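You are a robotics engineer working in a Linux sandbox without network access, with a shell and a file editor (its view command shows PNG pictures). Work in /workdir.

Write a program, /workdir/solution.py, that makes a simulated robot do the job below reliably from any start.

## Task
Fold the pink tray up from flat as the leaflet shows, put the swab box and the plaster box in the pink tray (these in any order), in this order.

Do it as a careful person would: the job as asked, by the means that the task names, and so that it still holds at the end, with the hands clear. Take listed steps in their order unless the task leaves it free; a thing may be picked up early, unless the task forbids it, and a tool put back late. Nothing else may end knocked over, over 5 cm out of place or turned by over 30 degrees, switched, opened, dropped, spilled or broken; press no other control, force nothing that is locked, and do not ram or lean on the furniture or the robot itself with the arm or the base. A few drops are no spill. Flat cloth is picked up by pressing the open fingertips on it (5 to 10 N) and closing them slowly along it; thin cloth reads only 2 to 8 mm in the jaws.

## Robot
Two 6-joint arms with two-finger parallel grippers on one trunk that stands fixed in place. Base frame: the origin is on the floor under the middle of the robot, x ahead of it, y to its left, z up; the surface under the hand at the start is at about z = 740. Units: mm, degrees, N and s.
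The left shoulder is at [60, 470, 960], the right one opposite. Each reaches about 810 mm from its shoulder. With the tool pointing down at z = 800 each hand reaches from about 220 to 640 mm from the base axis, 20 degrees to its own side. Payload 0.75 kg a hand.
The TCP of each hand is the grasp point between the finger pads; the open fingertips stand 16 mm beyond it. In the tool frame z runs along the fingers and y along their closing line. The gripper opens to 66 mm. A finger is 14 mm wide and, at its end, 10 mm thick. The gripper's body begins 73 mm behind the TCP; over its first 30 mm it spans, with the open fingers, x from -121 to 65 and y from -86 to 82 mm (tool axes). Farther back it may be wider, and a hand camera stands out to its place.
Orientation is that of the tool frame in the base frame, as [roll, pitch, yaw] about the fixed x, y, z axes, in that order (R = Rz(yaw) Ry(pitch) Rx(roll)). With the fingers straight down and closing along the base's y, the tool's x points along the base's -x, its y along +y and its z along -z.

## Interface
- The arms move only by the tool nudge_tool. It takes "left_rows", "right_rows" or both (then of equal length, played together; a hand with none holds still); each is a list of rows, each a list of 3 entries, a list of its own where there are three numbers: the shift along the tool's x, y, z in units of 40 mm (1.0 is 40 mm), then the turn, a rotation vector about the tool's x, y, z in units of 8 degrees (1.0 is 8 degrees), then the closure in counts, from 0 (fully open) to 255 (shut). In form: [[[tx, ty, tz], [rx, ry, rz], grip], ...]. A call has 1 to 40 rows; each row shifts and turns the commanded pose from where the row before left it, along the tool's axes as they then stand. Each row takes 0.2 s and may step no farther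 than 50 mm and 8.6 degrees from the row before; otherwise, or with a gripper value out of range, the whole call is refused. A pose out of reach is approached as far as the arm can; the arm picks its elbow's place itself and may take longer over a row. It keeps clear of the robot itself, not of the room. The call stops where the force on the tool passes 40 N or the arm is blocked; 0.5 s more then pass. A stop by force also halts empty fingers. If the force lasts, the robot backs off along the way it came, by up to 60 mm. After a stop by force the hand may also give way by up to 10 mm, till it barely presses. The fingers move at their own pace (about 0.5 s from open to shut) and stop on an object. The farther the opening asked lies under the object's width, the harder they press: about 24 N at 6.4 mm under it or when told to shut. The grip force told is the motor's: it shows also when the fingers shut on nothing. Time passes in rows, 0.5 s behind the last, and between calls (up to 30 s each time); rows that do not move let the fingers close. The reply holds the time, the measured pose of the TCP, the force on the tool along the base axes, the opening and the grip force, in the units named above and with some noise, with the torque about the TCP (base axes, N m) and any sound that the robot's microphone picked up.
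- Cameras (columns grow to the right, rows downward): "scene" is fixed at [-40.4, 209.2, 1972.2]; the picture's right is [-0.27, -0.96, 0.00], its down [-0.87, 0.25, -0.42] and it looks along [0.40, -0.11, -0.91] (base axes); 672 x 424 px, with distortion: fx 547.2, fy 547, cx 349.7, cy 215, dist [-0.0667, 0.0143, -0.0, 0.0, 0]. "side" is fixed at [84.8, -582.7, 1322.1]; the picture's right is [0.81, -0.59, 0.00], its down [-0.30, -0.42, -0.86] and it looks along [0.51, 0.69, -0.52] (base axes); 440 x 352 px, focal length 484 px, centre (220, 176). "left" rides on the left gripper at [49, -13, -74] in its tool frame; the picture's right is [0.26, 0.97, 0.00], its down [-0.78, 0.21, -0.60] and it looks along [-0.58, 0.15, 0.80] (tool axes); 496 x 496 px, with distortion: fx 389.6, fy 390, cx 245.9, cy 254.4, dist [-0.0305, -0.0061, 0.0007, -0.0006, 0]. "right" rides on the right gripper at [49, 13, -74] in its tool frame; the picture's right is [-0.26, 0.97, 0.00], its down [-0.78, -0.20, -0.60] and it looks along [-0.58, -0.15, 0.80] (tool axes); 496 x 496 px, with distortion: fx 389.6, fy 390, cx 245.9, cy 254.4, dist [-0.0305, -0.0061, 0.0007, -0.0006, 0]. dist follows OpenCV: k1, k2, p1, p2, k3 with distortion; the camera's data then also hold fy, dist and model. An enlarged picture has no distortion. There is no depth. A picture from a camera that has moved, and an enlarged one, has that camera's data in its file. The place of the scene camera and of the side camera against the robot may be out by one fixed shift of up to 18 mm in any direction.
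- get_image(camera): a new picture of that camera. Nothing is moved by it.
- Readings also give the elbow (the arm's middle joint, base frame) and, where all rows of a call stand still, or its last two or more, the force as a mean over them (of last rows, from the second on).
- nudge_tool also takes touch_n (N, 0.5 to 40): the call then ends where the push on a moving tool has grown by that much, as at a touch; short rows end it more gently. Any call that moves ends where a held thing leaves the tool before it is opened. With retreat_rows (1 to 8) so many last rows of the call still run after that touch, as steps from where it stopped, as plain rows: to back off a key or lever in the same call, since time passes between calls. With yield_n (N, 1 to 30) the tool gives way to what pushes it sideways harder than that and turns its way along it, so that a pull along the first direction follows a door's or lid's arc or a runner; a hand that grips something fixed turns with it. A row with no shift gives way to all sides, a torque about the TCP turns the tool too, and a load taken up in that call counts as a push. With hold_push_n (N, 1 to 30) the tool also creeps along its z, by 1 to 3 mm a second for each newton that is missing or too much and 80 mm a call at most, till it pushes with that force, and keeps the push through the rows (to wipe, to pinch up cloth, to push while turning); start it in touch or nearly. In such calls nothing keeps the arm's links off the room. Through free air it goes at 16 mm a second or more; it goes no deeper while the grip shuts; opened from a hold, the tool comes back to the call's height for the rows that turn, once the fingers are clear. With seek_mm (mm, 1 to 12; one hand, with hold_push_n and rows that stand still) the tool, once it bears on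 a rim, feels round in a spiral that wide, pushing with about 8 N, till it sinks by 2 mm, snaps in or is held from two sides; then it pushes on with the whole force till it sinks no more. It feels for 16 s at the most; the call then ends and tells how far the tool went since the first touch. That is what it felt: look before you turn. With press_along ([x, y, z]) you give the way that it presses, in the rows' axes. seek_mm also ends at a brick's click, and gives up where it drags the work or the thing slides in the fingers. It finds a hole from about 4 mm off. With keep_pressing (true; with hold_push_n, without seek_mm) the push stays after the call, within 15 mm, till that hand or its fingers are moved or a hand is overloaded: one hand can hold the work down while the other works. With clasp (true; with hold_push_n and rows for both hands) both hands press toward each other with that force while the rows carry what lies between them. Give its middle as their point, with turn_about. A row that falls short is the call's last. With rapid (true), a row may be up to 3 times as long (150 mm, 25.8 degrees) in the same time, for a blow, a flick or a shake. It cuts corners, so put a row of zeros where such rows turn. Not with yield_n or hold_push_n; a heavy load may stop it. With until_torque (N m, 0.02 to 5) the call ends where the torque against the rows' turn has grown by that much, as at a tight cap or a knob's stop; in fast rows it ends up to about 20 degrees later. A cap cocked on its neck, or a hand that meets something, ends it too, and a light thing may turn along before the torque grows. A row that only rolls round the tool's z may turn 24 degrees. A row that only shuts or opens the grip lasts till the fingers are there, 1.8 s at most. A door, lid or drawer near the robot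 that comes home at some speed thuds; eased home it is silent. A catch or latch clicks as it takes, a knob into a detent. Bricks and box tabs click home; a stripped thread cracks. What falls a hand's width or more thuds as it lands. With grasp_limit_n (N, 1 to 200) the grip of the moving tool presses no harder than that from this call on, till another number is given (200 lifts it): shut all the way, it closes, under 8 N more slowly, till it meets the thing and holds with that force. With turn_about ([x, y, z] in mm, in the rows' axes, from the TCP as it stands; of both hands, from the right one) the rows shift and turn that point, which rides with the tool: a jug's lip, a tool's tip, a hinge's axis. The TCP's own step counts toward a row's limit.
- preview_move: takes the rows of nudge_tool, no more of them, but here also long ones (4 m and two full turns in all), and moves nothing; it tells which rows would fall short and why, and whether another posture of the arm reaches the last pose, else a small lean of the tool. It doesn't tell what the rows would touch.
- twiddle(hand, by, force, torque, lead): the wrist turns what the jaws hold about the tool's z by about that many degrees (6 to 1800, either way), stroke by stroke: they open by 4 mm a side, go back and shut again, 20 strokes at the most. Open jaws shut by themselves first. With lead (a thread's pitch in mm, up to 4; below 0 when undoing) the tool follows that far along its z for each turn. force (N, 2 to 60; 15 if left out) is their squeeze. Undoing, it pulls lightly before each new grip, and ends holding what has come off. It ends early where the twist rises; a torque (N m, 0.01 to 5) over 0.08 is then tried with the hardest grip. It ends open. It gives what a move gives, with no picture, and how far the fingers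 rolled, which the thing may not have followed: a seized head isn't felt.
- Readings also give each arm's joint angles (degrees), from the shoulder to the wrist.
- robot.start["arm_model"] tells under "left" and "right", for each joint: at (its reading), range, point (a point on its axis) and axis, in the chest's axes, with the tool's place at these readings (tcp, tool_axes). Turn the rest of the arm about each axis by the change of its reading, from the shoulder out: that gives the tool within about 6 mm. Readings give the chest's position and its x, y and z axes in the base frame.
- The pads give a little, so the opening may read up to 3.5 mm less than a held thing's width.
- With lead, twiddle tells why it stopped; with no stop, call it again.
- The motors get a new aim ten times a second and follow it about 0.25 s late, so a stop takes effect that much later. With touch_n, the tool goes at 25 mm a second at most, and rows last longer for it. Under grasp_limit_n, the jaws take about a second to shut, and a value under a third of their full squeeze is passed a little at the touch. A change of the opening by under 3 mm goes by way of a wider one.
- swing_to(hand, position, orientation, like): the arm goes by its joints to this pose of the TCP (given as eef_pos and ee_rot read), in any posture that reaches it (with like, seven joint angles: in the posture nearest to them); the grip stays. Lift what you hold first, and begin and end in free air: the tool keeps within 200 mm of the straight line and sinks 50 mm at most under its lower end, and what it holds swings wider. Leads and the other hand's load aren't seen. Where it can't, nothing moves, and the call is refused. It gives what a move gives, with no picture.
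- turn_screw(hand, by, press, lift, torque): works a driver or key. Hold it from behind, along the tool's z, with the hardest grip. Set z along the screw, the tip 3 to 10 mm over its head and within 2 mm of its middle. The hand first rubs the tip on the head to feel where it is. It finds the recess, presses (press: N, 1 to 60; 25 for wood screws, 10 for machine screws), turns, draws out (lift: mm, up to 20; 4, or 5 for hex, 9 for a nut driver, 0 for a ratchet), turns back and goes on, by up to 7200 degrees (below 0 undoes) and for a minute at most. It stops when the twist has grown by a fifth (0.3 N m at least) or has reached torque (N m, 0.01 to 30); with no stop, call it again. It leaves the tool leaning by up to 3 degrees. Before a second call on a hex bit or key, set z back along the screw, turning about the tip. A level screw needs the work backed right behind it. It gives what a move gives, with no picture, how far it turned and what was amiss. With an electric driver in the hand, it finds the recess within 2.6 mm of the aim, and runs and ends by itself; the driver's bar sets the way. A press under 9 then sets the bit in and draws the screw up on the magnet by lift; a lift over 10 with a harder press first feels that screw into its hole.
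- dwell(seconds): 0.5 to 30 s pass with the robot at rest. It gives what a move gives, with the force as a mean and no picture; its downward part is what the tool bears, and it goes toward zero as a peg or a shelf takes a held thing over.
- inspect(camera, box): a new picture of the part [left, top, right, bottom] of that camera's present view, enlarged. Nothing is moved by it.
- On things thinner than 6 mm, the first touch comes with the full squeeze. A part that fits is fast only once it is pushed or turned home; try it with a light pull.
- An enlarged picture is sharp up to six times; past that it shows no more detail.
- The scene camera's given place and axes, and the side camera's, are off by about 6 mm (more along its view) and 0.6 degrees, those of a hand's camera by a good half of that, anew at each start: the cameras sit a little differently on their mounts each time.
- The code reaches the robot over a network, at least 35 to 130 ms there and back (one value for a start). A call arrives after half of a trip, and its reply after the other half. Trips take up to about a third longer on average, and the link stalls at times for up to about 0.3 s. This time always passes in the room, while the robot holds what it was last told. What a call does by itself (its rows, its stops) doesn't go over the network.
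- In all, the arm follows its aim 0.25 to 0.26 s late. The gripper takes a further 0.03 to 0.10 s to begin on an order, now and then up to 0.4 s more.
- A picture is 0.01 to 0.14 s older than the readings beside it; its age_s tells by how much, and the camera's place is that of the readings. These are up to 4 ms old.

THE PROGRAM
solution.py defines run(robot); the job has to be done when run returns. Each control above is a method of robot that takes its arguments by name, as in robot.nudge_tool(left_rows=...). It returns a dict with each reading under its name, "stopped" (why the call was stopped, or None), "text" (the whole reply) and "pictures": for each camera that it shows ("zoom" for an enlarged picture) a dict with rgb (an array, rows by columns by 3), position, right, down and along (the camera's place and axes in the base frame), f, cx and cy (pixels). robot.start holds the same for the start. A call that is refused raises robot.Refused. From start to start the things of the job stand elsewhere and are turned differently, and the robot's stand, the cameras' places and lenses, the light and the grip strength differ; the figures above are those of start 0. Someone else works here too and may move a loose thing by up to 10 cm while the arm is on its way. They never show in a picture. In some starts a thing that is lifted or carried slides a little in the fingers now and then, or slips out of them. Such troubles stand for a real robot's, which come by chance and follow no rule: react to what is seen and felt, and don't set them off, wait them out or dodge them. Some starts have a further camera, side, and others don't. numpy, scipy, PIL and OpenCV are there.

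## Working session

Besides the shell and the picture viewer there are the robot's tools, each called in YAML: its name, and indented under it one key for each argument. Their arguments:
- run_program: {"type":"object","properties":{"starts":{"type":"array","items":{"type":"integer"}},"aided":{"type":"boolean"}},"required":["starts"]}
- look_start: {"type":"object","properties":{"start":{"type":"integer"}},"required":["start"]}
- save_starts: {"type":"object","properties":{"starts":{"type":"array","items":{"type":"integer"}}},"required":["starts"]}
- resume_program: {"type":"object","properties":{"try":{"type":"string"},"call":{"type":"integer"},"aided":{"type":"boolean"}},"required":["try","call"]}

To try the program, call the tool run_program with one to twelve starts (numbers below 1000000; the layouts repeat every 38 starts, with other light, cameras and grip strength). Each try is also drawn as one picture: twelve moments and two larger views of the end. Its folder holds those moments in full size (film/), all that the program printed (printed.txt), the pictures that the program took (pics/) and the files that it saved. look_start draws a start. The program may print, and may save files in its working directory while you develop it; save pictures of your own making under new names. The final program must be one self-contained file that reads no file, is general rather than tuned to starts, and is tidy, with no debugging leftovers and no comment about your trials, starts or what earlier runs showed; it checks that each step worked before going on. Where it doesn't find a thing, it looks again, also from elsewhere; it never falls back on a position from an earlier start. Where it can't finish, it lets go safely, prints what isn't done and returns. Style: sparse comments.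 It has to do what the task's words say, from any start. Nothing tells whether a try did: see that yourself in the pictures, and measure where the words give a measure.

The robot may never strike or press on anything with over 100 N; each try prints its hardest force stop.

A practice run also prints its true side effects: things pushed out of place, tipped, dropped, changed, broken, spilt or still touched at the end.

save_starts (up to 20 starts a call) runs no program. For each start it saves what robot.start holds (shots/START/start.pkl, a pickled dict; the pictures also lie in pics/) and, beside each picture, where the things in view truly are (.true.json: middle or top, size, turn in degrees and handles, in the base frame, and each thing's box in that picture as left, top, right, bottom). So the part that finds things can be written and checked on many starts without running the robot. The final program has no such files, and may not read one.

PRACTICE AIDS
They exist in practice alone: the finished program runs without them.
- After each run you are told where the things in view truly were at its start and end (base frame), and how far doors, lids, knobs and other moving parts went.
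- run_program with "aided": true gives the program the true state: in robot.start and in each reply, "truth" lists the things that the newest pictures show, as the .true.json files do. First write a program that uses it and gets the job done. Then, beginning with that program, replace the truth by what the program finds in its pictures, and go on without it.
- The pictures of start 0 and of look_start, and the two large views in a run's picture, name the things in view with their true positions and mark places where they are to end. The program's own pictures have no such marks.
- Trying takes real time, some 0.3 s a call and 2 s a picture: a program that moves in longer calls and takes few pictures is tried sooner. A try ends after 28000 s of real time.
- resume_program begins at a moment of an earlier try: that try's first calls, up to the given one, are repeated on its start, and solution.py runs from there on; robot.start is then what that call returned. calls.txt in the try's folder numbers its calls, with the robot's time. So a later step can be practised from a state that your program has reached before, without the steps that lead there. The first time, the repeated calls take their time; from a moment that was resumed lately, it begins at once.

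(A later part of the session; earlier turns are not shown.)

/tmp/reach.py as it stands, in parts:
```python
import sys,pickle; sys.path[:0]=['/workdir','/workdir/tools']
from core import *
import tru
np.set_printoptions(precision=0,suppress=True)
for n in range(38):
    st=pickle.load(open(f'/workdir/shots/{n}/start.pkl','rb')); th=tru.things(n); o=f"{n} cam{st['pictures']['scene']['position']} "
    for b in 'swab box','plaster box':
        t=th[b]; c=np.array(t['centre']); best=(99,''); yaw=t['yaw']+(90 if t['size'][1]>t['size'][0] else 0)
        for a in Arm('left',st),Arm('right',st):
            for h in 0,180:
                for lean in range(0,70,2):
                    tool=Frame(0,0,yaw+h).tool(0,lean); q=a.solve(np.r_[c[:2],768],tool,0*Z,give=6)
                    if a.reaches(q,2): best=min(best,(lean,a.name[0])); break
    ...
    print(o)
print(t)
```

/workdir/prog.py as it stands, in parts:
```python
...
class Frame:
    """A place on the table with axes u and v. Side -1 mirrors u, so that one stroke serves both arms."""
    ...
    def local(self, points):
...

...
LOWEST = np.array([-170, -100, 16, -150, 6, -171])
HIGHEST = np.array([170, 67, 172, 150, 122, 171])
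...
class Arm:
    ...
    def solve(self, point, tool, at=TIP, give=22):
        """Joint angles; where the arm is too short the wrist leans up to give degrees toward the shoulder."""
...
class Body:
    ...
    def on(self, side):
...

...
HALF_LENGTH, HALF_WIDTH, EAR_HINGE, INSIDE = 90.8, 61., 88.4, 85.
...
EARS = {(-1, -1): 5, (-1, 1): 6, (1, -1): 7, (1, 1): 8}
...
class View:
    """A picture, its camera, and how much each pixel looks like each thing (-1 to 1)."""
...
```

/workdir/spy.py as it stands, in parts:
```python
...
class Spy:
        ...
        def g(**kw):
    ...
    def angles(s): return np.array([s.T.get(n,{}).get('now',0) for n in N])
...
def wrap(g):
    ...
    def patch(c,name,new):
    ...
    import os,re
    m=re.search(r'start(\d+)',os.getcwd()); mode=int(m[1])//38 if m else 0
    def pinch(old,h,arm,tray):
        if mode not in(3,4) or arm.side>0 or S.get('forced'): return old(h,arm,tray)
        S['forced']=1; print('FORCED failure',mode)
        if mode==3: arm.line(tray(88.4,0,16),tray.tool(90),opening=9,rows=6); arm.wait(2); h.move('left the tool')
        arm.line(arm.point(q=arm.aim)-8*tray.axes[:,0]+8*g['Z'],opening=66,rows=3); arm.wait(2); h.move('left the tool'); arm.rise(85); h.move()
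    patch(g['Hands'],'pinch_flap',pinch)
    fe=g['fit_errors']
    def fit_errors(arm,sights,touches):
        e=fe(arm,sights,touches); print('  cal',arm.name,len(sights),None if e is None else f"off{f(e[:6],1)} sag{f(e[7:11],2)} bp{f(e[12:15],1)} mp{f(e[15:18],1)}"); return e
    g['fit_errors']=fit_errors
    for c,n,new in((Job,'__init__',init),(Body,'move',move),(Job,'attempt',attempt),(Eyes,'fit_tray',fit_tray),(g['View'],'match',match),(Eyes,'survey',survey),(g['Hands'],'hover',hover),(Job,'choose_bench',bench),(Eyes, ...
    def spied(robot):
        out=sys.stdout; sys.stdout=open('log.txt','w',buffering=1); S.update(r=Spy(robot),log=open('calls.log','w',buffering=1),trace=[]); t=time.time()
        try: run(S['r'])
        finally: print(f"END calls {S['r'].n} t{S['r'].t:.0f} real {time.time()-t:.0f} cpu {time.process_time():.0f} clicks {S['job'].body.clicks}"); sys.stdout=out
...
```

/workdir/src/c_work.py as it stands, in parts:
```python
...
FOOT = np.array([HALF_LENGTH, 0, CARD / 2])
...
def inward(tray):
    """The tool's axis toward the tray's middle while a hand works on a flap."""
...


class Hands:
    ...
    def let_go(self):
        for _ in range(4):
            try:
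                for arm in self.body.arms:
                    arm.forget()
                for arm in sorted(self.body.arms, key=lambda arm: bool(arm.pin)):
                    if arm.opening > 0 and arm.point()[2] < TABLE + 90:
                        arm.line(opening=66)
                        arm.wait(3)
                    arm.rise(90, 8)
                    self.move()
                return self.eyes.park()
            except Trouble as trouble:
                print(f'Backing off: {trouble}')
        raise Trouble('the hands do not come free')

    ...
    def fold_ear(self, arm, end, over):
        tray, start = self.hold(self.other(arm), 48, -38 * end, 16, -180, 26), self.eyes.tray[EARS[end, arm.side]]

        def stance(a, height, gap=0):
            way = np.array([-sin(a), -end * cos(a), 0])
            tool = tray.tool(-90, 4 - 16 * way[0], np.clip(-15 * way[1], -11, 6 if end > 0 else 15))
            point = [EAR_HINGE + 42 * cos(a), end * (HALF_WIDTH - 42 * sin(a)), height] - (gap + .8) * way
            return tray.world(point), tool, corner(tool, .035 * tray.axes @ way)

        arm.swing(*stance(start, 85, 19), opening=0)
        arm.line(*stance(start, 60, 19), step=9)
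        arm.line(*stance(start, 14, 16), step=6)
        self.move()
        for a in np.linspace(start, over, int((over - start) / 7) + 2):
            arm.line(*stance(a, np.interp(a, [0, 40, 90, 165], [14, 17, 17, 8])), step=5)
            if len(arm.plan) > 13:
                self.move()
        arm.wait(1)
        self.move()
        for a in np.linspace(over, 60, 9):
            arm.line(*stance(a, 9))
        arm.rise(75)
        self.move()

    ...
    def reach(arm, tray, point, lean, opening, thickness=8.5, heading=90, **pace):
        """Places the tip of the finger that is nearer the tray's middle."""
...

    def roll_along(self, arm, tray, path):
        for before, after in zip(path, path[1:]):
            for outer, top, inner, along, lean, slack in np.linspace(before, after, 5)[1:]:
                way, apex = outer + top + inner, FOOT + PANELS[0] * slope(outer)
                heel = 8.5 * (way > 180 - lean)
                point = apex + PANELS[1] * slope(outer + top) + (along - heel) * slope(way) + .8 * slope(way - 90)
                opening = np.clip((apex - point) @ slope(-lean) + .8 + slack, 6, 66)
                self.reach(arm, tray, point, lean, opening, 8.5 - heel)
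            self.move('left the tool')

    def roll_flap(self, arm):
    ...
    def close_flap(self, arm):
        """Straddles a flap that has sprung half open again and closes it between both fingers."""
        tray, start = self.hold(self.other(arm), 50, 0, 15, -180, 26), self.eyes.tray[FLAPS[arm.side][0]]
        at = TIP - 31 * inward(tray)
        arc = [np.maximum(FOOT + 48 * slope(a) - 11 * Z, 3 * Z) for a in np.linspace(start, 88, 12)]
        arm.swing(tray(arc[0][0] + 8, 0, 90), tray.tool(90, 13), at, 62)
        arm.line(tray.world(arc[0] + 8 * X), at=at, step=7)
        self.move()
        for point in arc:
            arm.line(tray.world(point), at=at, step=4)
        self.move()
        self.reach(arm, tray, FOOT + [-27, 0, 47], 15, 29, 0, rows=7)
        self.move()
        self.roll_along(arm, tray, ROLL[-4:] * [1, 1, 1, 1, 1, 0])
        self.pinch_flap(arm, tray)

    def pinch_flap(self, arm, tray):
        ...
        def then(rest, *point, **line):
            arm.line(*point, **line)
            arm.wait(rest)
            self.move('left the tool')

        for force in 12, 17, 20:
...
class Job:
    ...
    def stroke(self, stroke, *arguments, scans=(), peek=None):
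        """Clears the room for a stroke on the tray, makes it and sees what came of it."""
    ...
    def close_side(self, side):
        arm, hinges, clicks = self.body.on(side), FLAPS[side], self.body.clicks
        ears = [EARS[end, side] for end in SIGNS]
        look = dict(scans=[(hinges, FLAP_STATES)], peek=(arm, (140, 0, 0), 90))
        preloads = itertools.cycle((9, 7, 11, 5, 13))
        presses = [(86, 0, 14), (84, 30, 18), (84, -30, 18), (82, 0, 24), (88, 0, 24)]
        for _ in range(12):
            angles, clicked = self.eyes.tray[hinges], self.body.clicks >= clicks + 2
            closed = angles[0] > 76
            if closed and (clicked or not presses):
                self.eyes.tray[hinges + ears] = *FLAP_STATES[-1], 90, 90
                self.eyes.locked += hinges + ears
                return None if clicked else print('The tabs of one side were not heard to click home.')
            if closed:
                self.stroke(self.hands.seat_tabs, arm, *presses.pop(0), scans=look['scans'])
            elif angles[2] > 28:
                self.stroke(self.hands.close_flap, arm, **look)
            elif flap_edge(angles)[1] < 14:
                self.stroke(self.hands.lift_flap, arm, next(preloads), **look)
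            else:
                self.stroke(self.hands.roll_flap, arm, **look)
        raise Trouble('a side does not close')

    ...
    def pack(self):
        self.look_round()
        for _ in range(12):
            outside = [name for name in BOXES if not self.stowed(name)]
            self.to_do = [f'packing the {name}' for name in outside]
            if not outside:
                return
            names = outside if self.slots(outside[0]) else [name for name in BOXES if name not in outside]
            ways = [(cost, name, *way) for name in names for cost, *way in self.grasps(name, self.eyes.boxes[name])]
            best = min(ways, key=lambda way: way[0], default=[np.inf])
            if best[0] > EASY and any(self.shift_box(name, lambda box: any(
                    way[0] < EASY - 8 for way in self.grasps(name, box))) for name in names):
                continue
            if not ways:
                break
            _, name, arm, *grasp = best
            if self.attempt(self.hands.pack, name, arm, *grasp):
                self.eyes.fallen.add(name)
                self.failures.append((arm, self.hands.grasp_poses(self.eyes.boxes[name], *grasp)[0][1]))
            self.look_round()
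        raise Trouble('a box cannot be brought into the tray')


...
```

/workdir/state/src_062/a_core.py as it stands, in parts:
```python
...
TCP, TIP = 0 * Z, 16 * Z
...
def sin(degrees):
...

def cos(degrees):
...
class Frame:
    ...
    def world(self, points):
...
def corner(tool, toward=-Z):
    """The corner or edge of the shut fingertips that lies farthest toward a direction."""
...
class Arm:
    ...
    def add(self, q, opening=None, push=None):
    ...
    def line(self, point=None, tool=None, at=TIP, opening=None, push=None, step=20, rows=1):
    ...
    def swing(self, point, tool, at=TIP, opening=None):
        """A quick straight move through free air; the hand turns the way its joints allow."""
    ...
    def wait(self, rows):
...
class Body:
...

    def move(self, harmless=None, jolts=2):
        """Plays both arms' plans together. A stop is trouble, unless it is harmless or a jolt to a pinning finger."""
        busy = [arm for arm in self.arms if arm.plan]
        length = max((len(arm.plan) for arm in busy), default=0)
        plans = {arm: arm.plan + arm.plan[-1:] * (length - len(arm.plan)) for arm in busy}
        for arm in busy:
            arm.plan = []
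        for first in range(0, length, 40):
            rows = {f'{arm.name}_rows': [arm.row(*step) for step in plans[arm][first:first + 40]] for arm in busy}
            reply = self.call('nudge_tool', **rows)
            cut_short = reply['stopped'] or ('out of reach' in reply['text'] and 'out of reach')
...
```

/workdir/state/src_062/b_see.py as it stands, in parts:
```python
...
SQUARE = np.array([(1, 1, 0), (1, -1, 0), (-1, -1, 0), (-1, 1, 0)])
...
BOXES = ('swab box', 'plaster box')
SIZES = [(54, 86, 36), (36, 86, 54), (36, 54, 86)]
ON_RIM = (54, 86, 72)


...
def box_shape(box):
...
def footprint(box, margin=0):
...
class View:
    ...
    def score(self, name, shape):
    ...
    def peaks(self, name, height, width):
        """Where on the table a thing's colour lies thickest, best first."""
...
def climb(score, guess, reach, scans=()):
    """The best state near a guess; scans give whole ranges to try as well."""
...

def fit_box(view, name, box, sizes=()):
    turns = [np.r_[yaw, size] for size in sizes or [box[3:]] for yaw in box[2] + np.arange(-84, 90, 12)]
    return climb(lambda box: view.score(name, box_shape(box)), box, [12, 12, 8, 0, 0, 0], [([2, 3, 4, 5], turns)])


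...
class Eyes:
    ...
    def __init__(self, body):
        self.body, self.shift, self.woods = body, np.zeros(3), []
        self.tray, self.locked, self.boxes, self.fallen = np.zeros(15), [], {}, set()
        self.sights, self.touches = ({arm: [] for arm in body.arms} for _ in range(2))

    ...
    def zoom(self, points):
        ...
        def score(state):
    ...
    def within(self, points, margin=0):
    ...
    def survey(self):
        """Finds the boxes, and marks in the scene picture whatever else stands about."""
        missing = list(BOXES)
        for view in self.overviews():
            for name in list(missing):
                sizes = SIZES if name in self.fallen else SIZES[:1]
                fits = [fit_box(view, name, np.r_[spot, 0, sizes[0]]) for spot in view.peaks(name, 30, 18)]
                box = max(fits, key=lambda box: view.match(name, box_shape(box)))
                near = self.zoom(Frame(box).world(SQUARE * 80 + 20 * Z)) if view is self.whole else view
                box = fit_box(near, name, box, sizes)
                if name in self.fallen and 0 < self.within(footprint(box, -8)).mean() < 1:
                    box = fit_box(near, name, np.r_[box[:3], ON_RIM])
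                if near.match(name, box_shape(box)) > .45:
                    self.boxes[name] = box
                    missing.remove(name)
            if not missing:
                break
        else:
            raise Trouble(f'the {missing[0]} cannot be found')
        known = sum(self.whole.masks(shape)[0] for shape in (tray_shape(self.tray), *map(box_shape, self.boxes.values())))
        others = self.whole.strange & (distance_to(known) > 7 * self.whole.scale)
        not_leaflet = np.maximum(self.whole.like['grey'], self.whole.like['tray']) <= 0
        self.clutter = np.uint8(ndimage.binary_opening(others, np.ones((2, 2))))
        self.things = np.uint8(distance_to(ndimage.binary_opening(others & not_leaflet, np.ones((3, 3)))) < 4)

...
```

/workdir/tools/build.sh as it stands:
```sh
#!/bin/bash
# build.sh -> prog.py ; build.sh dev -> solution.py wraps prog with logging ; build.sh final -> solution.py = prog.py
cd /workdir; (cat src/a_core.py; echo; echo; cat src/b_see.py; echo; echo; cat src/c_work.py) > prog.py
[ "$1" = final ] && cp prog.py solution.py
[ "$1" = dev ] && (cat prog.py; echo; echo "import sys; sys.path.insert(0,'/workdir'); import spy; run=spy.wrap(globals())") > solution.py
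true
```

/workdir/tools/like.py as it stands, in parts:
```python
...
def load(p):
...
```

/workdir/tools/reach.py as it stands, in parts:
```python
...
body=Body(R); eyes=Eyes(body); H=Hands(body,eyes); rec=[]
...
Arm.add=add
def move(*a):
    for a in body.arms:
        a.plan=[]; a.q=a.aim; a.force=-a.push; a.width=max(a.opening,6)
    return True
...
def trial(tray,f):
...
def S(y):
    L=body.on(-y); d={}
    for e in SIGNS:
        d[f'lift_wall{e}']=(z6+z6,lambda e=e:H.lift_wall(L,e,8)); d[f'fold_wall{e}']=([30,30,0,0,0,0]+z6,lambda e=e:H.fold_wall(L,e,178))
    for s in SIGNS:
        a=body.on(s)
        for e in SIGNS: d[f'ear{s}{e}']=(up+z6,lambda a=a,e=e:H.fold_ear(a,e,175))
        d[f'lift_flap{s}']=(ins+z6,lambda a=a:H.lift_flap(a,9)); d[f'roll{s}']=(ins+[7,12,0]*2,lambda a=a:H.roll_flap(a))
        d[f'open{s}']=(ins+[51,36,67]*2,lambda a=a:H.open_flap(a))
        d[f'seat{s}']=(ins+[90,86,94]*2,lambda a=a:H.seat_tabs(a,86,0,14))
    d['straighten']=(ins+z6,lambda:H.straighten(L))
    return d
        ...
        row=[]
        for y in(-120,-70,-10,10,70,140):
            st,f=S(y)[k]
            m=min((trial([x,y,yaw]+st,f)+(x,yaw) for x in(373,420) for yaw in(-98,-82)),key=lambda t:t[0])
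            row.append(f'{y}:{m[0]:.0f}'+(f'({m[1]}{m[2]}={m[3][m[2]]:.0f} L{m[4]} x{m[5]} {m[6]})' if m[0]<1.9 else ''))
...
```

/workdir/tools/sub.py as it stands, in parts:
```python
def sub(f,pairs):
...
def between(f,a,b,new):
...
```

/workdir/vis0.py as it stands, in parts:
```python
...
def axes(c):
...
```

```bash
cd /workdir && awk '$1>=262 && $1<=275 || $1>=289 && $1<=296 || $1>=352 && $1<=365 || $1>=387 && $1<=405' runs/062_start7/calls.log | cut -c1-170; grep -c "passed its limit" runs/062_start*/log.txt; grep -h "passed its limit" runs/062_start*/log.txt | grep TEXT | cut -c1-110
```

```text
262 roll_flap:1009 r[178 2 62] e[4 0 -2] F[-3 2 -1] w65 | [403 -35 -89] [87 88 88 91 91 91 0 0 0 30 48 15]
263 roll_along:992 r[144 2 67] e[0 0 -2] F[-1 1 1] w66 | [403 -35 -89] [87 88 88 91 91 91 0 0 0 59 52 14]
265 roll_along:992 r[115 2 64] e[0 1 -0] F[-3 2 -2] w66 | [403 -34 -89] [87 88 88 91 91 91 0 0 0 85 46 12]
266 roll_along:992 r[106 1 62] e[3 -0 -1] F[-4 2 -1] w66 | [403 -34 -89] [87 88 88 91 91 91 0 0 0 90 56 14]
267 roll_along:992 r[98 2 48] e[3 0 -1] F[-4 3 -2] w60 | [403 -34 -89] [87 88 88 91 91 91 0 0 0 91 83 14]
268 roll_along:992 r[87 2 38] e[-0 0 -1] F[-3 2 -2] w40 | [403 -34 -89] [87 88 88 91 91 91 0 0 0 90 102 14]
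269 roll_along:992 r[83 2 32] e[-1 1 1] F[-3 2 -3] w28 | [403 -34 -89] [87 88 88 90 91 90 0 0 0 90 104 27]
270 roll_along:992 r[83 2 19] e[0 0 -1] F[-2 3 -2] w25 | [403 -34 -89] [87 88 88 90 91 90 0 0 0 90 104 45]
272 move:294 l[-39 2 5] e[-0 2 1] F[-6 -6 -14] w0 | [402 -34 -88] [87 88 88 90 91 90 0 0 0 90 103 50]
272 roll_along:992 r[84 3 16] e[0 -0 -0] F[2 -1 -0] w23 | [402 -34 -88] [87 88 88 90 91 90 0 0 0 90 103 50]
273 let_go:794 r[87 1 85] e[3 -2 -5] F[0 0 1] w66 | [402 -34 -88] [87 88 88 89 91 89 0 0 0 52 59 25]
274 let_go:794 l[-42 0 82] e[-3 -2 -8] F[0 0 1] w0 | [400 -32 -88] [87 88 88 89 91 89 0 0 0 51 59 25]
275 park:595 l[-446 -114 171] e[1 -2 1] F[-1 -4 0] w0 r[351 -123 174] e[-2 -1 4] F[1 -2 0] w66 | [400 -32 -88] [87 88 88 89 91 89 0 0 0 51 59 25]
289 roll_along:992 r[111 1 67] e[-1 -0 -1] F[-2 3 -1] w66 | [402 -34 -88] [87 88 88 89 91 89 0 0 0 59 63 26]
290 roll_along:992 r[100 0 63] e[1 -1 -1] F[-2 3 0] w66 | [402 -34 -88] [87 88 88 89 91 89 0 0 0 52 59 25]
291 roll_along:992 r[91 0 48] e[-2 -1 -1] F[-3 3 -2] w63 | [402 -34 -88] [87 88 88 89 91 89 0 0 0 52 59 25]
292 roll_along:992 r[88 4 44] e[3 2 7] F[-13 10 -16] w45 | [402 -33 -88] [87 88 88 103 91 103 0 0 0 57 113 -5]
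293 roll_along:992 r[86 5 45] e[3 4 17] F[-16 13 -26] w37 | [403 -33 -88] [87 88 88 120 91 121 0 0 0 61 134 -30]
295 move:294 l[-39 3 5] e[-1 3 1] F[-3 -4 -17] w0 | [404 -31 -87] [85 86 88 118 91 119 0 0 0 57 115 -6]
295 roll_along:992 r[85 7 46] e[0 -0 0] F[-4 2 -3] w36 | [404 -31 -87] [85 86 88 118 91 119 0 0 0 57 115 -6]
296 let_go:794 r[86 5 85] e[1 -2 -5] F[-0 1 2] w65 | [404 -31 -87] [85 86 88 91 91 92 0 0 0 50 73 -5]
353 hold:856 l[-40 1 6] e[4 2 1] F[-6 -3 -17] w0 | [408 -30 -86] [84 84 87 91 91 92 0 0 0 53 77 4]
354 close_flap:1030 r[102 0 29] e[0 -1 -4] F[1 -1 -0] w62 | [408 -29 -86] [84 84 87 91 91 92 0 0 0 53 77 4]
355 close_flap:1033 r[68 1 40] e[3 -1 -4] F[-4 4 -1] w62 | [408 -29 -86] [84 84 87 91 91 91 0 0 0 89 77 4]
356 close_flap:1035 r[82 3 38] e[2 1 -6] F[2 -5 0] w49 | [409 -28 -86] [84 84 87 91 91 92 0 0 0 73 58 44]
357 roll_along:992 r[82 1 33] e[-1 -0 3] F[-1 3 -10] w44 | [408 -28 -86] [84 84 87 91 91 92 1 0 0 80 8 104]
358 roll_along:992 r[75 2 28] e[-7 1 7] F[-3 8 -11] w43 | [408 -28 -86] [84 84 87 91 91 92 1 0 0 89 -2 112]
359 roll_along:992 r[85 2 8] e[2 1 -3] F[1 0 -1] w23 | [408 -28 -86] [85 85 87 90 91 90 1 0 0 89 62 96]
360 pinch_flap:1050 r[93 0 9] e[2 -1 -3] F[3 -3 0] w6 | [408 -28 -86] [85 85 87 90 91 90 1 0 0 90 71 109]
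361 pinch_flap:1053 r[93 0 9] e[-0 0 -0] F[3 -2 0] w6 | [408 -28 -86] [85 85 87 90 91 90 1 0 0 90 71 109]
362 pinch_flap:1055 r[93 1 7] e[0 0 0] F[1 -0 -12] w6 | [408 -28 -86] [85 85 87 90 91 90 1 0 0 90 88 92]
363 pinch_flap:1057 r[94 0 5] e[0 -0 -2] F[-1 1 -1] w10 | [408 -28 -86] [85 85 87 90 91 90 1 0 0 89 88 92]
364 pinch_flap:1060 r[85 -1 15] e[0 -1 0] F[-4 3 -1] w66 | [408 -28 -86] [85 85 87 90 91 90 1 0 0 89 88 92]
365 pinch_flap:1062 r[86 -2 84] e[1 -3 -1] F[-0 0 2] w66 | [408 -28 -86] [85 85 87 90 91 90 1 0 0 89 88 92]
388 roll_along:992 l[-116 3 63] e[0 2 -1] F[3 3 -2] w66 | [409 -24 -86] [85 85 89 90 91 90 84 54 7 89 88 92]
389 roll_along:992 l[-107 3 62] e[-3 1 -0] F[3 2 -2] w66 | [409 -24 -86] [85 85 90 90 91 90 90 61 8 89 88 92]
390 roll_along:992 l[-98 2 48] e[-3 1 -1] F[6 3 -2] w58 | [409 -24 -86] [85 85 90 90 91 90 91 84 11 89 88 92]
391 roll_along:992 l[-90 2 41] e[-2 0 2] F[5 2 -4] w38 | [409 -24 -86] [85 85 91 90 91 90 89 96 18 89 88 92]
392 roll_along:992 l[-83 3 33] e[2 2 2] F[5 3 -4] w27 | [409 -24 -86] [86 86 92 90 92 90 90 97 29 89 88 92]
393 roll_along:992 l[-84 2 22] e[-1 -0 0] F[5 3 -2] w24 | [409 -24 -86] [86 86 91 90 91 90 91 101 46 89 88 92]
395 move:294 r[38 2 6] e[0 2 2] F[6 -7 -16] w0 | [408 -23 -86] [86 86 90 90 90 90 90 101 54 89 88 92]
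395 roll_along:992 l[-86 5 12] e[0 0 1] F[0 1 0] w23 | [408 -23 -86] [86 86 90 90 90 90 90 101 54 89 88 92]
396 pinch_flap:1050 l[-92 7 13] e[-2 5 1] F[-2 -3 -0] w6 | [409 -25 -86] [86 86 90 90 90 90 90 72 108 89 88 92]
397 pinch_flap:1053 l[-93 6 13] e[-0 -0 0] F[3 2 -0] w6 | [409 -25 -86] [86 86 90 90 90 90 90 73 108 89 88 92]
398 pinch_flap:1055 l[-92 5 12] e[1 -0 1] F[-4 -1 -13] w6 | [409 -25 -86] [86 86 90 90 90 90 90 85 95 89 88 92]
399 pinch_flap:1057 l[-94 4 11] e[-2 -1 -1] F[1 1 -0] w10 | [409 -25 -86] [86 86 90 90 90 90 90 86 94 89 88 92]
400 pinch_flap:1050 l[-92 4 10] e[-1 2 -2] F[-4 -5 -0] w6 | [409 -25 -86] [86 86 90 90 90 90 90 87 93 89 88 92]
401 pinch_flap:1053 l[-92 4 9] e[0 -0 -0] F[4 4 -5] w6 | [409 -25 -86] [86 86 90 90 90 90 90 87 93 89 88 92]
402 pinch_flap:1055 l[-92 3 6] e[0 -1 -1] F[-3 -2 -14] w6 | [409 -25 -86] [86 86 90 90 90 90 90 88 92 89 88 92]
403 pinch_flap:1057 l[-91 3 6] e[1 1 -0] F[2 1 -0] w10 | [409 -25 -86] [86 86 90 90 90 90 89 88 92 89 88 92]
404 pinch_flap:1060 l[-85 2 15] e[-1 -1 1] F[5 3 -2] w66 | [409 -25 -86] [86 86 90 90 90 90 89 88 92 89 88 92]
405 pinch_flap:1062 l[-86 1 81] e[-2 -2 -4] F[1 1 3] w66 | [409 -25 -86] [86 86 90 90 90 90 89 88 92 89 88 92]
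runs/062_start10/log.txt:0
runs/062_start12/log.txt:0
runs/062_start15/log.txt:1
runs/062_start2/log.txt:1
runs/062_start28/log.txt:0
runs/062_start29/log.txt:0
runs/062_start7/log.txt:9
runs/062_start8/log.txt:1
  TEXT 166 stopped in row 14 (left hand): the force on the tool passed its limit at 40 N (the readings are fro
  TEXT 239 stopped in row 8 (left hand): the force on the tool passed its limit at 40 N (the readings are from
  TEXT 154 stopped in row 9 (left hand): the force on the tool passed its limit at 40 N (the readings are from
  TEXT 271 stopped in row 4 (right hand): the force on the tool passed its limit at 40 N (the readings are fro
  TEXT 294 stopped in row 4 (right hand): the force on the tool passed its limit at 40 N (the readings are fro
  TEXT 317 stopped in row 4 (right hand): the force on the tool passed its limit at 40 N (the readings are fro
  TEXT 341 stopped in row 4 (right hand): the force on the tool passed its limit at 48 N (the readings are fro
  TEXT 167 stopped in row 9 (left hand): the force on the tool passed its limit at 40 N (the readings are from
```

```bash
cd /workdir && cat tools/sub.py && python3 - <<'E'
import sys; sys.path.insert(0,'tools')
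from sub import *
sub('src/a_core.py',[
('''    def move(self, harmless=None, jolts=2):
        """Plays both arms' plans together. A stop is trouble, unless it is harmless or a jolt to a pinning finger."""
''','''    def move(self, harmless=None, jolts=2, firm=False):
        """Plays both arms' plans together. It goes on after a jolt to a pinning finger or to a firm stroke."""
'''),
('''                jolt = re.search(rf'row (\\d+) \\({holder.name} hand\\): the force', cut_short)
                if jolt and holder not in busy:
                    for step in plans[busy[0]][first + int(jolt[1]) - 1:]:
                        busy[0].add(*step)
                    return self.move(harmless, jolts - 1)
''','''                jolt = re.search(r'row (\\d+) \\((\\w+) hand\\): the force', cut_short)
                if jolt and holder not in busy and (firm or jolt[2] == holder.name):
                    for step in plans[busy[0]][first + int(jolt[1]) - 1:]:
                        busy[0].add(*step)
                    return self.move(harmless, jolts - 1, firm and jolt[2] == holder.name)
''')])
sub('src/c_work.py',[
('''        def stance(a, height, gap=0):
            way = np.array([-sin(a), -end * cos(a), 0])
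            tool = tray.tool(-90, 4 - 16 * way[0], np.clip(-15 * way[1], -11, 6 if end > 0 else 15))
            point = [EAR_HINGE + 42 * cos(a), end * (HALF_WIDTH - 42 * sin(a)), height] - (gap + .8) * way
            return tray.world(point), tool, corner(tool, .035 * tray.axes @ way)

        arm.swing(*stance(start, 85, 19), opening=0)
        arm.line(*stance(start, 60, 19), step=9)
        arm.line(*stance(start, 14, 16), step=6)
        self.move()
''','''        start -= np.interp(start, [-45, 0], [45, 27])

        def stance(a, height):
            way, radius = np.array([-sin(a), -end * cos(a), 0]), np.interp(a, [-90, -40, 0], [23, 27, 42])
            tool = tray.tool(-90, 4 - 16 * way[0], np.clip(15 * end * cos(max(a, -70)), -11, 6 if end > 0 else 15))
            point = [EAR_HINGE + radius * cos(a), end * (HALF_WIDTH - radius * sin(a)), height] - .8 * way
            return tray.world(point), tool, corner(tool, .035 * tray.axes @ way)

        arm.swing(*stance(start, 85), opening=0)
        arm.line(*stance(start, 60), step=9)
        arm.line(*stance(start, 14), step=6)
        self.move()
'''),
("self.eyes.tray[EARS[end, arm.side]]\n\n        start -=","self.eyes.tray[EARS[end, arm.side]]\n        start -="),
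('''                self.reach(arm, tray, point, lean, opening, 8.5 - heel)
            self.move('left the tool')
''','''                self.reach(arm, tray, point, lean, opening, 8.5 - heel)
            self.move('left the tool', firm=True)
'''),
('''            arm.wait(rest)
            self.move('left the tool')
''','''            arm.wait(rest)
            self.move('left the tool', firm=True)
'''),
('''        at = TIP - 31 * inward(tray)
''','''        at = TIP - 33 * inward(tray)
'''),
('''        arm.swing(tray(arc[0][0] + 8, 0, 90), tray.tool(90, 13), at, 62)
''','''        arm.swing(tray(arc[0][0] + 8, 0, 100), tray.tool(90, 32), at, 66)
'''),
('''        self.move()
        self.reach(arm, tray, FOOT + [-27, 0, 47], 15, 29, 0, rows=7)
''','''        self.move()
        arm.line(tray.world(arc[-1] + 3 * Z), at=TIP - 21 * inward(tray), opening=42, rows=5)
        self.reach(arm, tray, FOOT + [-27, 0, 47], 15, 29, 0, rows=5)
'''),
("            elif angles[2] > 28:\n","            elif angles.sum() > 112:\n"),
])
E
grep -n "at=TIP - 21" -B8 -A8 src/c_work.py; grep -n "def line" -A9 src/a_core.py
```

```text
def sub(f,pairs):
    s=open(f).read()
    for a,b in pairs:
        assert s.count(a)==1,(s.count(a),a)
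        s=s.replace(a,b)
    open(f,'w').write(s)
def between(f,a,b,new):
    s=open(f).read(); i=s.index(a); j=s.index(b,i); open(f,'w').write(s[:i]+new+s[j:])
275-        at = TIP - 33 * inward(tray)
276-        arc = [np.maximum(FOOT + 48 * slope(a) - 11 * Z, 3 * Z) for a in np.linspace(start, 88, 12)]
277-        arm.swing(tray(arc[0][0] + 8, 0, 100), tray.tool(90, 32), at, 66)
278-        arm.line(tray.world(arc[0] + 8 * X), at=at, step=7)
279-        self.move()
280-        for point in arc:
281-            arm.line(tray.world(point), at=at, step=4)
282-        self.move()
283:        arm.line(tray.world(arc[-1] + 3 * Z), at=TIP - 21 * inward(tray), opening=42, rows=5)
284-        self.reach(arm, tray, FOOT + [-27, 0, 47], 15, 29, 0, rows=5)
285-        self.move()
286-        self.roll_along(arm, tray, ROLL[-4:] * [1, 1, 1, 1, 1, 0])
287-        self.pinch_flap(arm, tray)
288-
289-    def pinch_flap(self, arm, tray):
290-        """Pinches a rolled flap's two walls together and strokes them down till the tabs click."""
291-        clicks = self.body.clicks
191:    def line(self, point=None, tool=None, at=TIP, opening=None, push=None, step=20, rows=1):
192-        start, before, opened, pushed = self.point(at, self.aim), self.pose(self.aim)[1], self.opening, self.push
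193-        shift = 0 * start if point is None else point - start
194-        spin = 0 * start if tool is None else turn_of(before.T @ tool)
195-        more = 0 * start if push is None else push - pushed
196-        rows = int(np.ceil(max(rows, np.linalg.norm(shift) / step, np.linalg.norm(spin) / 5, np.linalg.norm(more) / 4)))
197-        for k in np.arange(1, rows + 1) / rows:
198-            self.add(self.solve(start + k * shift, before @ turn(k * spin), at),
199-                     None if opening is None else opened + k * (opening - opened), pushed + k * more)
200-
```

```bash
cd /workdir && python3 - <<'E'
import sys; sys.path.insert(0,'tools')
from sub import *
sub('src/b_see.py',[
('''def fit_box(view, name, box, sizes=()):
    turns = [np.r_[yaw, size] for size in sizes or [box[3:]] for yaw in box[2] + np.arange(-84, 90, 12)]
    return climb(lambda box: view.score(name, box_shape(box)), box, [12, 12, 8, 0, 0, 0], [([2, 3, 4, 5], turns)])
''','''def fit_box(view, name, guesses):
    """How well the best of some guesses at a box can be made to match, and that box."""
    boxes = [climb(lambda box: view.score(name, box_shape(box)), guess, [12, 12, 8, 0, 0, 0],
                   [(2, guess[2] + np.arange(-84, 90, 12))]) for guess in guesses]
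    return max(((view.match(name, box_shape(box)), box) for box in boxes), key=lambda fit: fit[0])
'''),
('''                sizes = SIZES if name in self.fallen else SIZES[:1]
                fits = [fit_box(view, name, np.r_[spot, 0, sizes[0]]) for spot in view.peaks(name, 30, 18)]
                box = max(fits, key=lambda box: view.match(name, box_shape(box)))
                near = self.zoom(Frame(box).world(SQUARE * 80 + 20 * Z)) if view is self.whole else view
                box = fit_box(near, name, box, sizes)
                if name in self.fallen and 0 < self.within(footprint(box, -8)).mean() < 1:
                    box = fit_box(near, name, np.r_[box[:3], ON_RIM])
                if near.match(name, box_shape(box)) > .45:
''','''                _, box = fit_box(view, name, [np.r_[spot, 0, FLAT] for spot in view.peaks(name, 30, 18)])
                near = self.zoom(Frame(box).world(SQUARE * 80 + 20 * Z)) if view is self.whole else view
                match, box = fit_box(near, name, [box])
                if match < .85:
                    tipped = fit_box(near, name, [np.r_[box[:3], size] for size in TIPPED])
                    match, box = tipped if tipped[0] > match + .12 else (match, box)
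                if self.locked and 0 < self.within(footprint(box, -8)).mean() < 1:
                    box = fit_box(near, name, [np.r_[box[:3], ON_RIM]])[1]
                if match > .45:
'''),
("self.tray, self.locked, self.boxes, self.fallen = np.zeros(15), [], {}, set()","self.tray, self.locked, self.boxes = np.zeros(15), [], {}"),
('''SIZES = [(54, 86, 36), (36, 86, 54), (36, 54, 86)]
ON_RIM = (54, 86, 72)
''','''FLAT, TIPPED, ON_RIM = (54, 86, 36), [(36, 86, 54), (36, 54, 86)], (54, 86, 72)
''')])
sub('src/c_work.py',[("                self.eyes.fallen.add(name)\n","")])
E
grep -n "SIZES\|fallen" src/*.py tools/*.py | head; ls runs/062_start7 runs/062_start7/pics | head -20; ls runs/062_start7/pics | tail -22
```

```text
runs/062_start7:
calls.log
calls.txt
film
film.png
log.txt
pics
printed.txt
solution.py

runs/062_start7/pics:
000_left.json
000_left.png
000_right.json
000_right.png
000_scene.json
000_scene.png
000_side.json
000_side.png
002_scene.json
463_zoom.json
463_zoom.png
465_left.json
465_left.png
474_zoom.json
474_zoom.png
475_scene.json
475_scene.png
476_zoom.json
476_zoom.png
477_zoom.json
477_zoom.png
479_right.json
479_right.png
488_zoom.json
488_zoom.png
489_scene.json
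489_scene.png
490_zoom.json
490_zoom.png
491_zoom.json
491_zoom.png
```

```bash
cd /workdir && tools/build.sh dev && cat > /tmp/t1.py <<'E'
import sys,json,glob; sys.path[:0]=['/workdir']
from prog import *
from PIL import Image
def pic(f):
    d=json.load(open(f+'.json')); d['rgb']=np.array(Image.open(f+'.png').convert('RGB')); return d
D='/workdir/runs/062_start7/pics/'
woods=[]; View(pic(D+'475_scene'),woods); View(pic(D+'474_zoom'),woods)
for f,name,g in(('490_zoom','swab box',(409,-10,-75)),('476_zoom','swab box',(406,-3,-67)),('491_zoom','plaster box',(421,-83,-86)),('463_zoom','swab box',(542,99,-27)),('462_zoom','swab box',(542,99,-27))):
    try: v=View(pic(D+f),woods)
    except Exception as e: print(f,e); continue
    for size in [FLAT]+TIPPED:
        m,b=fit_box(v,name,[np.r_[g,size]]); print(f,name,size,round(m,2),b[:3].round())
E
python3 /tmp/t1.py; python3 tools/sim.py 7 2>&1 | tail -5
```

```text
490_zoom swab box (54, 86, 36) 0.67 [407. -15. -78.]
490_zoom swab box (36, 86, 54) 0.95 [401. -10. -79.]
490_zoom swab box (36, 54, 86) 0.69 [398. -16. -80.]
476_zoom swab box (54, 86, 36) 0.53 [406.  -5. -65.]
476_zoom swab box (36, 86, 54) 0.92 [401. -10. -78.]
476_zoom swab box (36, 54, 86) 0.57 [397. -15. -77.]
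491_zoom plaster box (54, 86, 36) 0.97 [420. -84. -87.]
491_zoom plaster box (36, 86, 54) 0.72 [417. -84. -98.]
491_zoom plaster box (36, 54, 86) 0.49 [ 420.  -85. -101.]
463_zoom swab box (54, 86, 36) 0.0 [542.  99. -27.]
463_zoom swab box (36, 86, 54) 0.0 [542.  99. -27.]
463_zoom swab box (36, 54, 86) 0.0 [542.  99. -27.]
462_zoom swab box (54, 86, 36) 0.54 [539.  94. -28.]
462_zoom swab box (36, 86, 54) 0.91 [535.  92. -14.]
462_zoom swab box (36, 54, 86) 0.48 [528.  80. -17.]
7 | bench [382 -39 -90] right shift [1 0 -6] | slide_box: a move was cut short (stopped in row 1 (left hand): the force on the tool passed its limit at 40 N) | slide_box: a move was cut short (stopped in row 1 (right hand): the force on the tool passed its limit at 40 N | straighten: a move was cut short (stopped in row 1 (right hand): the force on the tool passed its limit at 40  | close_flap: the right hand cannot reach its work | close_flap: the right hand cannot reach its work | close_flap: the right hand cannot reach its work | close_flap: the right hand cannot reach its work | close_flap: the right hand cannot reach its work | close_flap: the right hand cannot reach its work | close_flap: the right hand cannot reach its work | close_flap: the right hand cannot reach its work | close_flap: the right hand cannot reach its work | close_flap: the right hand cannot reach its work | Stopped because a side does not close. Not done: folding the tray, packing the swab box, packing the plaster b | END calls 410 t988 real 87 cpu 90 clicks 0 | slides 6 drags 2
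```

```bash
cd /workdir && sed -i 's/H.open_flap(a)/H.close_flap(a)/; s/def move(\*a):/def move(*a,**k):/' tools/reach.py && python3 tools/reach.py open ear
```

```text
ear-1-1 -120:2 -70:2 -10:10 10:10 70:2 140:1(l4=7 L943 x373 -82)
ear-11 -120:-12(l1=79 L943 x420 -98) -70:-7(l1=74 L940 x420 -98) -10:2 10:2 70:2 140:2
open-1 -120:2 -70:-4(l5=175 L1032 x373 -98) -10:-9(l5=-180 L1035 x420 -98) 10:-9(l5=-180 L1032 x373 -82) 70:-9(l5=180 L985 x420 -98) 140:-9(l5=-180 L985 x373 -98)
ear1-1 -120:2(r4=8 L943 x373 -98) -70:2 -10:10 10:10 70:2 140:2
ear11 -120:7 -70:2 -10:2 10:2 70:-7(r1=74 L940 x420 -82) 140:-12(r1=79 L943 x420 -82)
open1 -120:-7(r5=178 L985 x420 -82) -70:-9(r5=-180 L985 x420 -82) -10:-9(r5=180 L1032 x373 -98) 10:-9(r5=180 L1035 x420 -82) 70:-4(r5=-175 L1032 x373 -82) 140:2
```

```bash
cd /workdir && sed -n '938,944p' prog.py && cat > /tmp/t2.py <<'E'
import sys; sys.path[:0]=['/workdir','/workdir/tools']
from reach import *
arm=body.on(1)
for lean,lv,heading in [(13,0,90),(20,0,90),(24,0,80),(24,0,72),(32,0,72),(32,0,60),(28,10,80),(28,-10,80),(28,10,90),(28,-10,90),(28,15,80),(28,20,90)]:
    row=[]
    for y in(-100,-70,-30,30,70,100):
        m=[]
        for x in(385,420):
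            for yaw in(-96,-84):
                t=Frame([x,y,yaw],1)
                for p in((130,0,100),(120,0,27),(92,0,38)):
                    q=arm.solve(t(*p),t.tool(heading,lean,lv),TIP-33*inward(t)); m.append((min((q-LOWEST).min(),(HIGHEST-q).min()),q))
        a=min(m,key=lambda t:t[0]); row.append(f'{y}:{a[0]:.0f}(q4 {a[1][4]:.0f} q5 {a[1][5]:.0f})')
    print(lean,lv,heading,*row)
E
python3 /tmp/t2.py
```

```text
        arm.swing(*stance(start, 85), opening=0)
        arm.line(*stance(start, 60), step=9)
        arm.line(*stance(start, 14), step=6)
        self.move()
        for a in np.linspace(start, over, int((over - start) / 7) + 2):
            arm.line(*stance(a, np.interp(a, [0, 40, 90, 165], [14, 17, 17, 8])), step=5)
            if len(arm.plan) > 13:
13 0 90 -100:6(q4 45 q5 -165) -70:10(q4 46 q5 -161) -30:15(q4 49 q5 -156) 30:18(q4 59 q5 -145) 70:11(q4 65 q5 -140) 100:3(q4 73 q5 -137)
20 0 90 -100:-6(q4 39 q5 -177) -70:-1(q4 39 q5 -172) -30:5(q4 45 q5 -166) 30:14(q4 49 q5 -157) 70:15(q4 57 q5 -147) 100:10(q4 62 q5 -143)
24 0 80 -100:-4(q4 39 q5 -175) -70:1(q4 39 q5 -170) -30:8(q4 40 q5 -163) 30:18(q4 47 q5 -153) 70:16(q4 54 q5 -142) 100:11(q4 58 q5 -137)
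24 0 72 -100:4(q4 40 q5 -167) -70:9(q4 40 q5 -162) -30:16(q4 40 q5 -155) 30:21(q4 50 q5 -140) 70:16(q4 54 q5 -134) 100:10(q4 59 q5 -129)
32 0 72 -100:-9(q4 31 q5 -180) -70:-6(q4 40 q5 -177) -30:0(q4 40 q5 -171) 30:11(q4 40 q5 -160) 70:18(q4 41 q5 -153) 100:14(q4 51 q5 -140)
32 0 60 -100:1(q4 42 q5 -170) -70:6(q4 41 q5 -165) -30:12(q4 40 q5 -159) 30:22(q4 47 q5 -141) 70:18(q4 49 q5 -133) 100:13(q4 51 q5 -128)
28 10 80 -100:-5(q4 53 q5 -176) -70:-1(q4 53 q5 -172) -30:4(q4 53 q5 -167) 30:13(q4 55 q5 -158) 70:10(q4 66 q5 -146) 100:4(q4 70 q5 -140)
28 -10 80 -100:-7(q4 36 q5 -178) -70:-7(q4 15 q5 -178) -30:-7(q4 25 q5 -178) 30:9(q4 26 q5 -162) 70:14(q4 20 q5 -127) 100:17(q4 23 q5 -120)
28 10 90 -100:-9(q4 61 q5 180) -70:-8(q4 57 q5 179) -30:-6(q4 52 q5 -177) 30:3(q4 54 q5 -168) 70:9(q4 56 q5 -162) 100:6(q4 69 q5 -150)
28 -10 90 -100:-8(q4 20 q5 179) -70:-6(q4 34 q5 177) -30:-8(q4 25 q5 -179) 30:-1(q4 25 q5 -172) 70:8(q4 32 q5 -163) 100:14(q4 34 q5 -157)
28 15 80 -100:-3(q4 59 q5 -174) -70:1(q4 59 q5 -170) -30:6(q4 60 q5 -165) 30:13(q4 70 q5 -150) 70:5(q4 74 q5 -144) 100:2(q4 73 q5 -142)
28 20 90 -100:-9(q4 70 q5 180) -70:-8(q4 65 q5 -179) -30:-3(q4 66 q5 -174) 30:5(q4 68 q5 -166) 70:2(q4 80 q5 -153) 100:2(q4 74 q5 -155)
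```

```bash
cd /workdir && python3 - <<'E'
import sys; sys.path.insert(0,'tools')
from sub import *
sub('src/c_work.py',[
("tool = tray.tool(-90, 4 - 16 * way[0], np.clip(15 * end * cos(max(a, -70)), -11, 6 if end > 0 else 15))",
 "tool = tray.tool(-90, 4 + 16 * sin(max(a, -15)), np.clip(15 * end * cos(a), -11, 6 if end > 0 else 15))"),
("tray.tool(90, 32), at, 66)","tray.tool(66, 28), at, 66)")])
E
tools/build.sh dev; sed -i 's/for y in(-120,-70,-10,10,70,140)/for y in(-100,-70,-10,10,70,100)/; s/for x in(373,420)/for x in(376,412)/; s/for yaw in(-98,-82)/for yaw in(-96,-84)/' tools/reach.py; python3 tools/reach.py; grep -h -B1 "fold_ear" runs/062_start*/log.txt | grep see | awk '{print $2,$3,$4,$5,$6,$7}' | sort | uniq | awk 'NR%3==0'
```

```text
lift_wall-1 -100:-43(l1=110 L214 x412 -96) -70:2 -10:5 10:5 70:2 100:-43(r1=110 L214 x412 -84)
[388 -42 -85] d[-1.5 -7.2 0.1]
[390 -43 -89] d[3.2 -13.8 -0.4]
[394 -25 -91] d[-5.6 16.4 -0.1]
[397 -23 -91] d[-5.2 15.4 -0.3]
[401 59 -92] d[16.3 15.4 0.4]
[402 88 -93] d[5.0 -6.1 0.2]
[403 55 -94] d[8.1 9.1 0.4]
[406 -52 -91] d[6.2 2.2 0.3]
[407 -52 -91] d[6.0 2.4 0.3]
[414 -23 -90] d[26.2 5.1 0.8]Traceback (most recent call last):
  File "/workdir/tools/reach.py", line 42, in <module>
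    m=min((trial([x,y,yaw]+st,f)+(x,yaw) for x in(376,412) for yaw in(-96,-84)),key=lambda t:t[0])
  File "/workdir/tools/reach.py", line 42, in <genexpr>
    m=min((trial([x,y,yaw]+st,f)+(x,yaw) for x in(376,412) for yaw in(-96,-84)),key=lambda t:t[0])
           ~~~~~^^^^^^^^^^^^^^^^
  File "/workdir/tools/reach.py", line 19, in trial
    try: f(); eyes.park()
         ~^^
  File "/workdir/tools/reach.py", line 27, in <lambda>
    d[f'lift_wall{e}']=(z6+z6,lambda e=e:H.lift_wall(L,e,8)); d[f'fold_wall{e}']=([30,30,0,0,0,0]+z6,lambda e=e:H.fold_wall(L,e,178))
                                                                                                                ~~~~~~~~~~~^^^^^^^^^
TypeError: Hands.fold_wall() takes 3 positional arguments but 4 were given
```

```bash
cd /workdir && sed -i 's/H.fold_wall(L,e,178)/H.fold_wall(L,e)/' tools/reach.py && python3 tools/reach.py && sed -i 's/for x in(376,412)/for x in(377,392)/' tools/reach.py && python3 tools/reach.py lift_wall fold_wall ear; sed -i 's/for x in(377,392)/for x in(376,412)/' tools/reach.py
```

```text
lift_wall-1 -100:-43(l1=110 L214 x412 -96) -70:2 -10:5 10:5 70:2 100:-43(r1=110 L214 x412 -84)
fold_wall-1 -100:2 -70:2 -10:12 10:12 70:2 100:2
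lift_wall1 -100:8 -70:5 -10:2 10:2 70:5 100:8
fold_wall1 -100:10 -70:6 -10:2 10:2 70:6 100:10
ear-1-1 -100:2 -70:2 -10:12 10:11 70:4 100:2
ear-11 -100:-1(l1=68 L940 x412 -96) -70:2 -10:2 10:2 70:9 100:12
lift_flap-1 -100:15 -70:19 -10:16 10:13 70:2 100:2
roll-1 -100:2 -70:5 -10:16 10:19 70:10 100:4
open-1 -100:2 -70:5 -10:16 10:15 70:5 100:0(l5=171 L1032 x376 -96)
seat-1 -100:2 -70:10 -10:22 10:24 70:31 100:34
ear1-1 -100:2 -70:4 -10:11 10:12 70:2 100:2
ear11 -100:12 -70:9 -10:2 10:2 70:2 100:-1(r1=68 L940 x412 -84)
lift_flap1 -100:2 -70:2 -10:13 10:16 70:19 100:15
roll1 -100:4 -70:10 -10:19 10:16 70:5 100:2
open1 -100:0(r5=-171 L1032 x376 -84) -70:5 -10:15 10:16 70:5 100:2
seat1 -100:34 -70:31 -10:24 10:22 70:10 100:2
straighten -100:3 -70:10 -10:2 10:2 70:10 100:3
lift_wall-1 -100:-43(l1=110 L215 x392 -96) -70:2 -10:8 10:8 70:2 100:-43(r1=110 L215 x392 -84)
fold_wall-1 -100:2 -70:6 -10:12 10:12 70:6 100:2
lift_wall1 -100:11 -70:9 -10:2 10:2 70:9 100:11
fold_wall1 -100:12 -70:11 -10:2 10:2 70:11 100:12
ear-1-1 -100:2 -70:3 -10:13 10:11 70:6 100:2
ear-11 -100:2 -70:2 -10:2 10:3 70:13 100:13
ear1-1 -100:2 -70:6 -10:11 10:13 70:3 100:2
ear11 -100:13 -70:13 -10:3 10:2 70:2 100:2
```

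```bash
cd /workdir && cat > /tmp/t2.py <<'E'
import sys; sys.path[:0]=['/workdir','/workdir/tools']
from reach import *
for y in(70,80,90,95,100,105):
    row=[]
    for x in(378,384,390):
        for yaw in(-94,-90,-86):
            st,f=S(y)['lift_wall-1']; trial([x,y,yaw]+st,f)
            bad=[(n[0],q.round(),l) for n,q,l in rec if (q>HIGHEST).any() or (q<LOWEST).any()]
            h=body.on(y); 
            row.append(f'{bad[0][0]}{bad[0][1][1]:.0f}L{bad[0][2]}' if bad else 'ok')
    print(y,row)
E
python3 /tmp/t2.py; grep -h bench runs/05[7-9]*/log.txt runs/06*/log.txt | awk '{print $3}' | sort -n | tr '\n' ' '
```

```text
70 ['ok', 'ok', 'ok', 'ok', 'ok', 'ok', 'ok', 'ok', 'ok']
80 ['ok', 'ok', 'ok', 'ok', 'ok', 'ok', 'ok', 'ok', 'ok']
90 ['ok', 'ok', 'ok', 'ok', 'ok', 'ok', 'ok', 'ok', 'ok']
95 ['ok', 'ok', 'ok', 'ok', 'ok', 'ok', 'ok', 'ok', 'ok']
100 ['ok', 'ok', 'ok', 'ok', 'ok', 'ok', 'ok', 'ok', 'ok']
105 ['ok', 'ok', 'ok', 'ok', 'ok', 'ok', 'ok', 'ok', 'r75L857']
-80 -75 -74 -38 -37 -37 -32 -32 -32 -32 -31 -31 -31 -31 -26 -26 -21 -21 -17 -12 -12 -11 -11 -11 1 1 20 24 30 43 44 44 44 52 52 61 62 62 62 69 69 69 92 108 
```

```bash
cd /workdir && python3 - <<'E'
import sys; sys.path.insert(0,'tools')
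from sub import *
between('spy.py',"    def pinch(old,h,arm,tray):","    fe=g['fit_errors']",'''    def pinch(old,h,arm,tray):
        if mode!=4 or arm.side>0 or S.get('forced'): return old(h,arm,tray)
        S['forced']=1; raise g['Trouble']('FORCED 4')
    def along(old,h,arm,tray,path):
        if mode!=3 or arm.side>0 or S.get('forced') or len(path)<5: return old(h,arm,tray,path)
        S['forced']=1; old(h,arm,tray,path[:-1]); raise g['Trouble']('FORCED 3')
    def lower(old,h,arm,point,tool,*short):
        if mode not in(5,6) or short or S.get('forced'): return old(h,arm,point,tool,*short)
        S['forced']=1; T=Frame(h.eyes.tray); u=np.sign(T.local(point)[0])
        arm.line(arm.point(q=arm.aim)+T.axes@([30*u,-25,0] if mode==5 else [125*u,0,0])); arm.wait(2); arm.line(opening=66); arm.wait(3); h.move(); arm.width=24; raise g['Trouble']('FORCED drop')
    patch(g['Hands'],'pinch_flap',pinch); patch(g['Hands'],'roll_along',along); patch(g['Hands'],'lower',lower)
''')
E
tools/build.sh dev; (timeout 500 python3 tools/sim.py 7 > /tmp/s1.txt 2>&1 &) ; timeout 500 python3 tools/sim.py 17; sleep 15; cat /tmp/s1.txt
```

```text
17 | bench [373 72 -90] left shift [2 1 -8] | lift_wall: a move was cut short (stopped in row 1 (left hand): the force on the tool passed its limit at 40 N) | END calls 442 t1078 real 82 cpu 81 clicks 4 | slides 2 drags 1 | pack 10 roll_flap
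```

```bash
cd /workdir && sleep 20; cat /tmp/s1.txt
```

```text
7 | bench [382 -39 -90] right shift [1 0 -6] | slide_box: a move was cut short (stopped in row 1 (left hand): the force on the tool passed its limit at 40 N) | slide_box: a move was cut short (stopped in row 1 (right hand): the force on the tool passed its limit at 40 N | lift_flap: a move was cut short (stopped in row 1 (right hand): the force on the tool passed its limit at 40 N | END calls 458 t1082 real 99 cpu 97 clicks 4 | slides 7 drags 1
```

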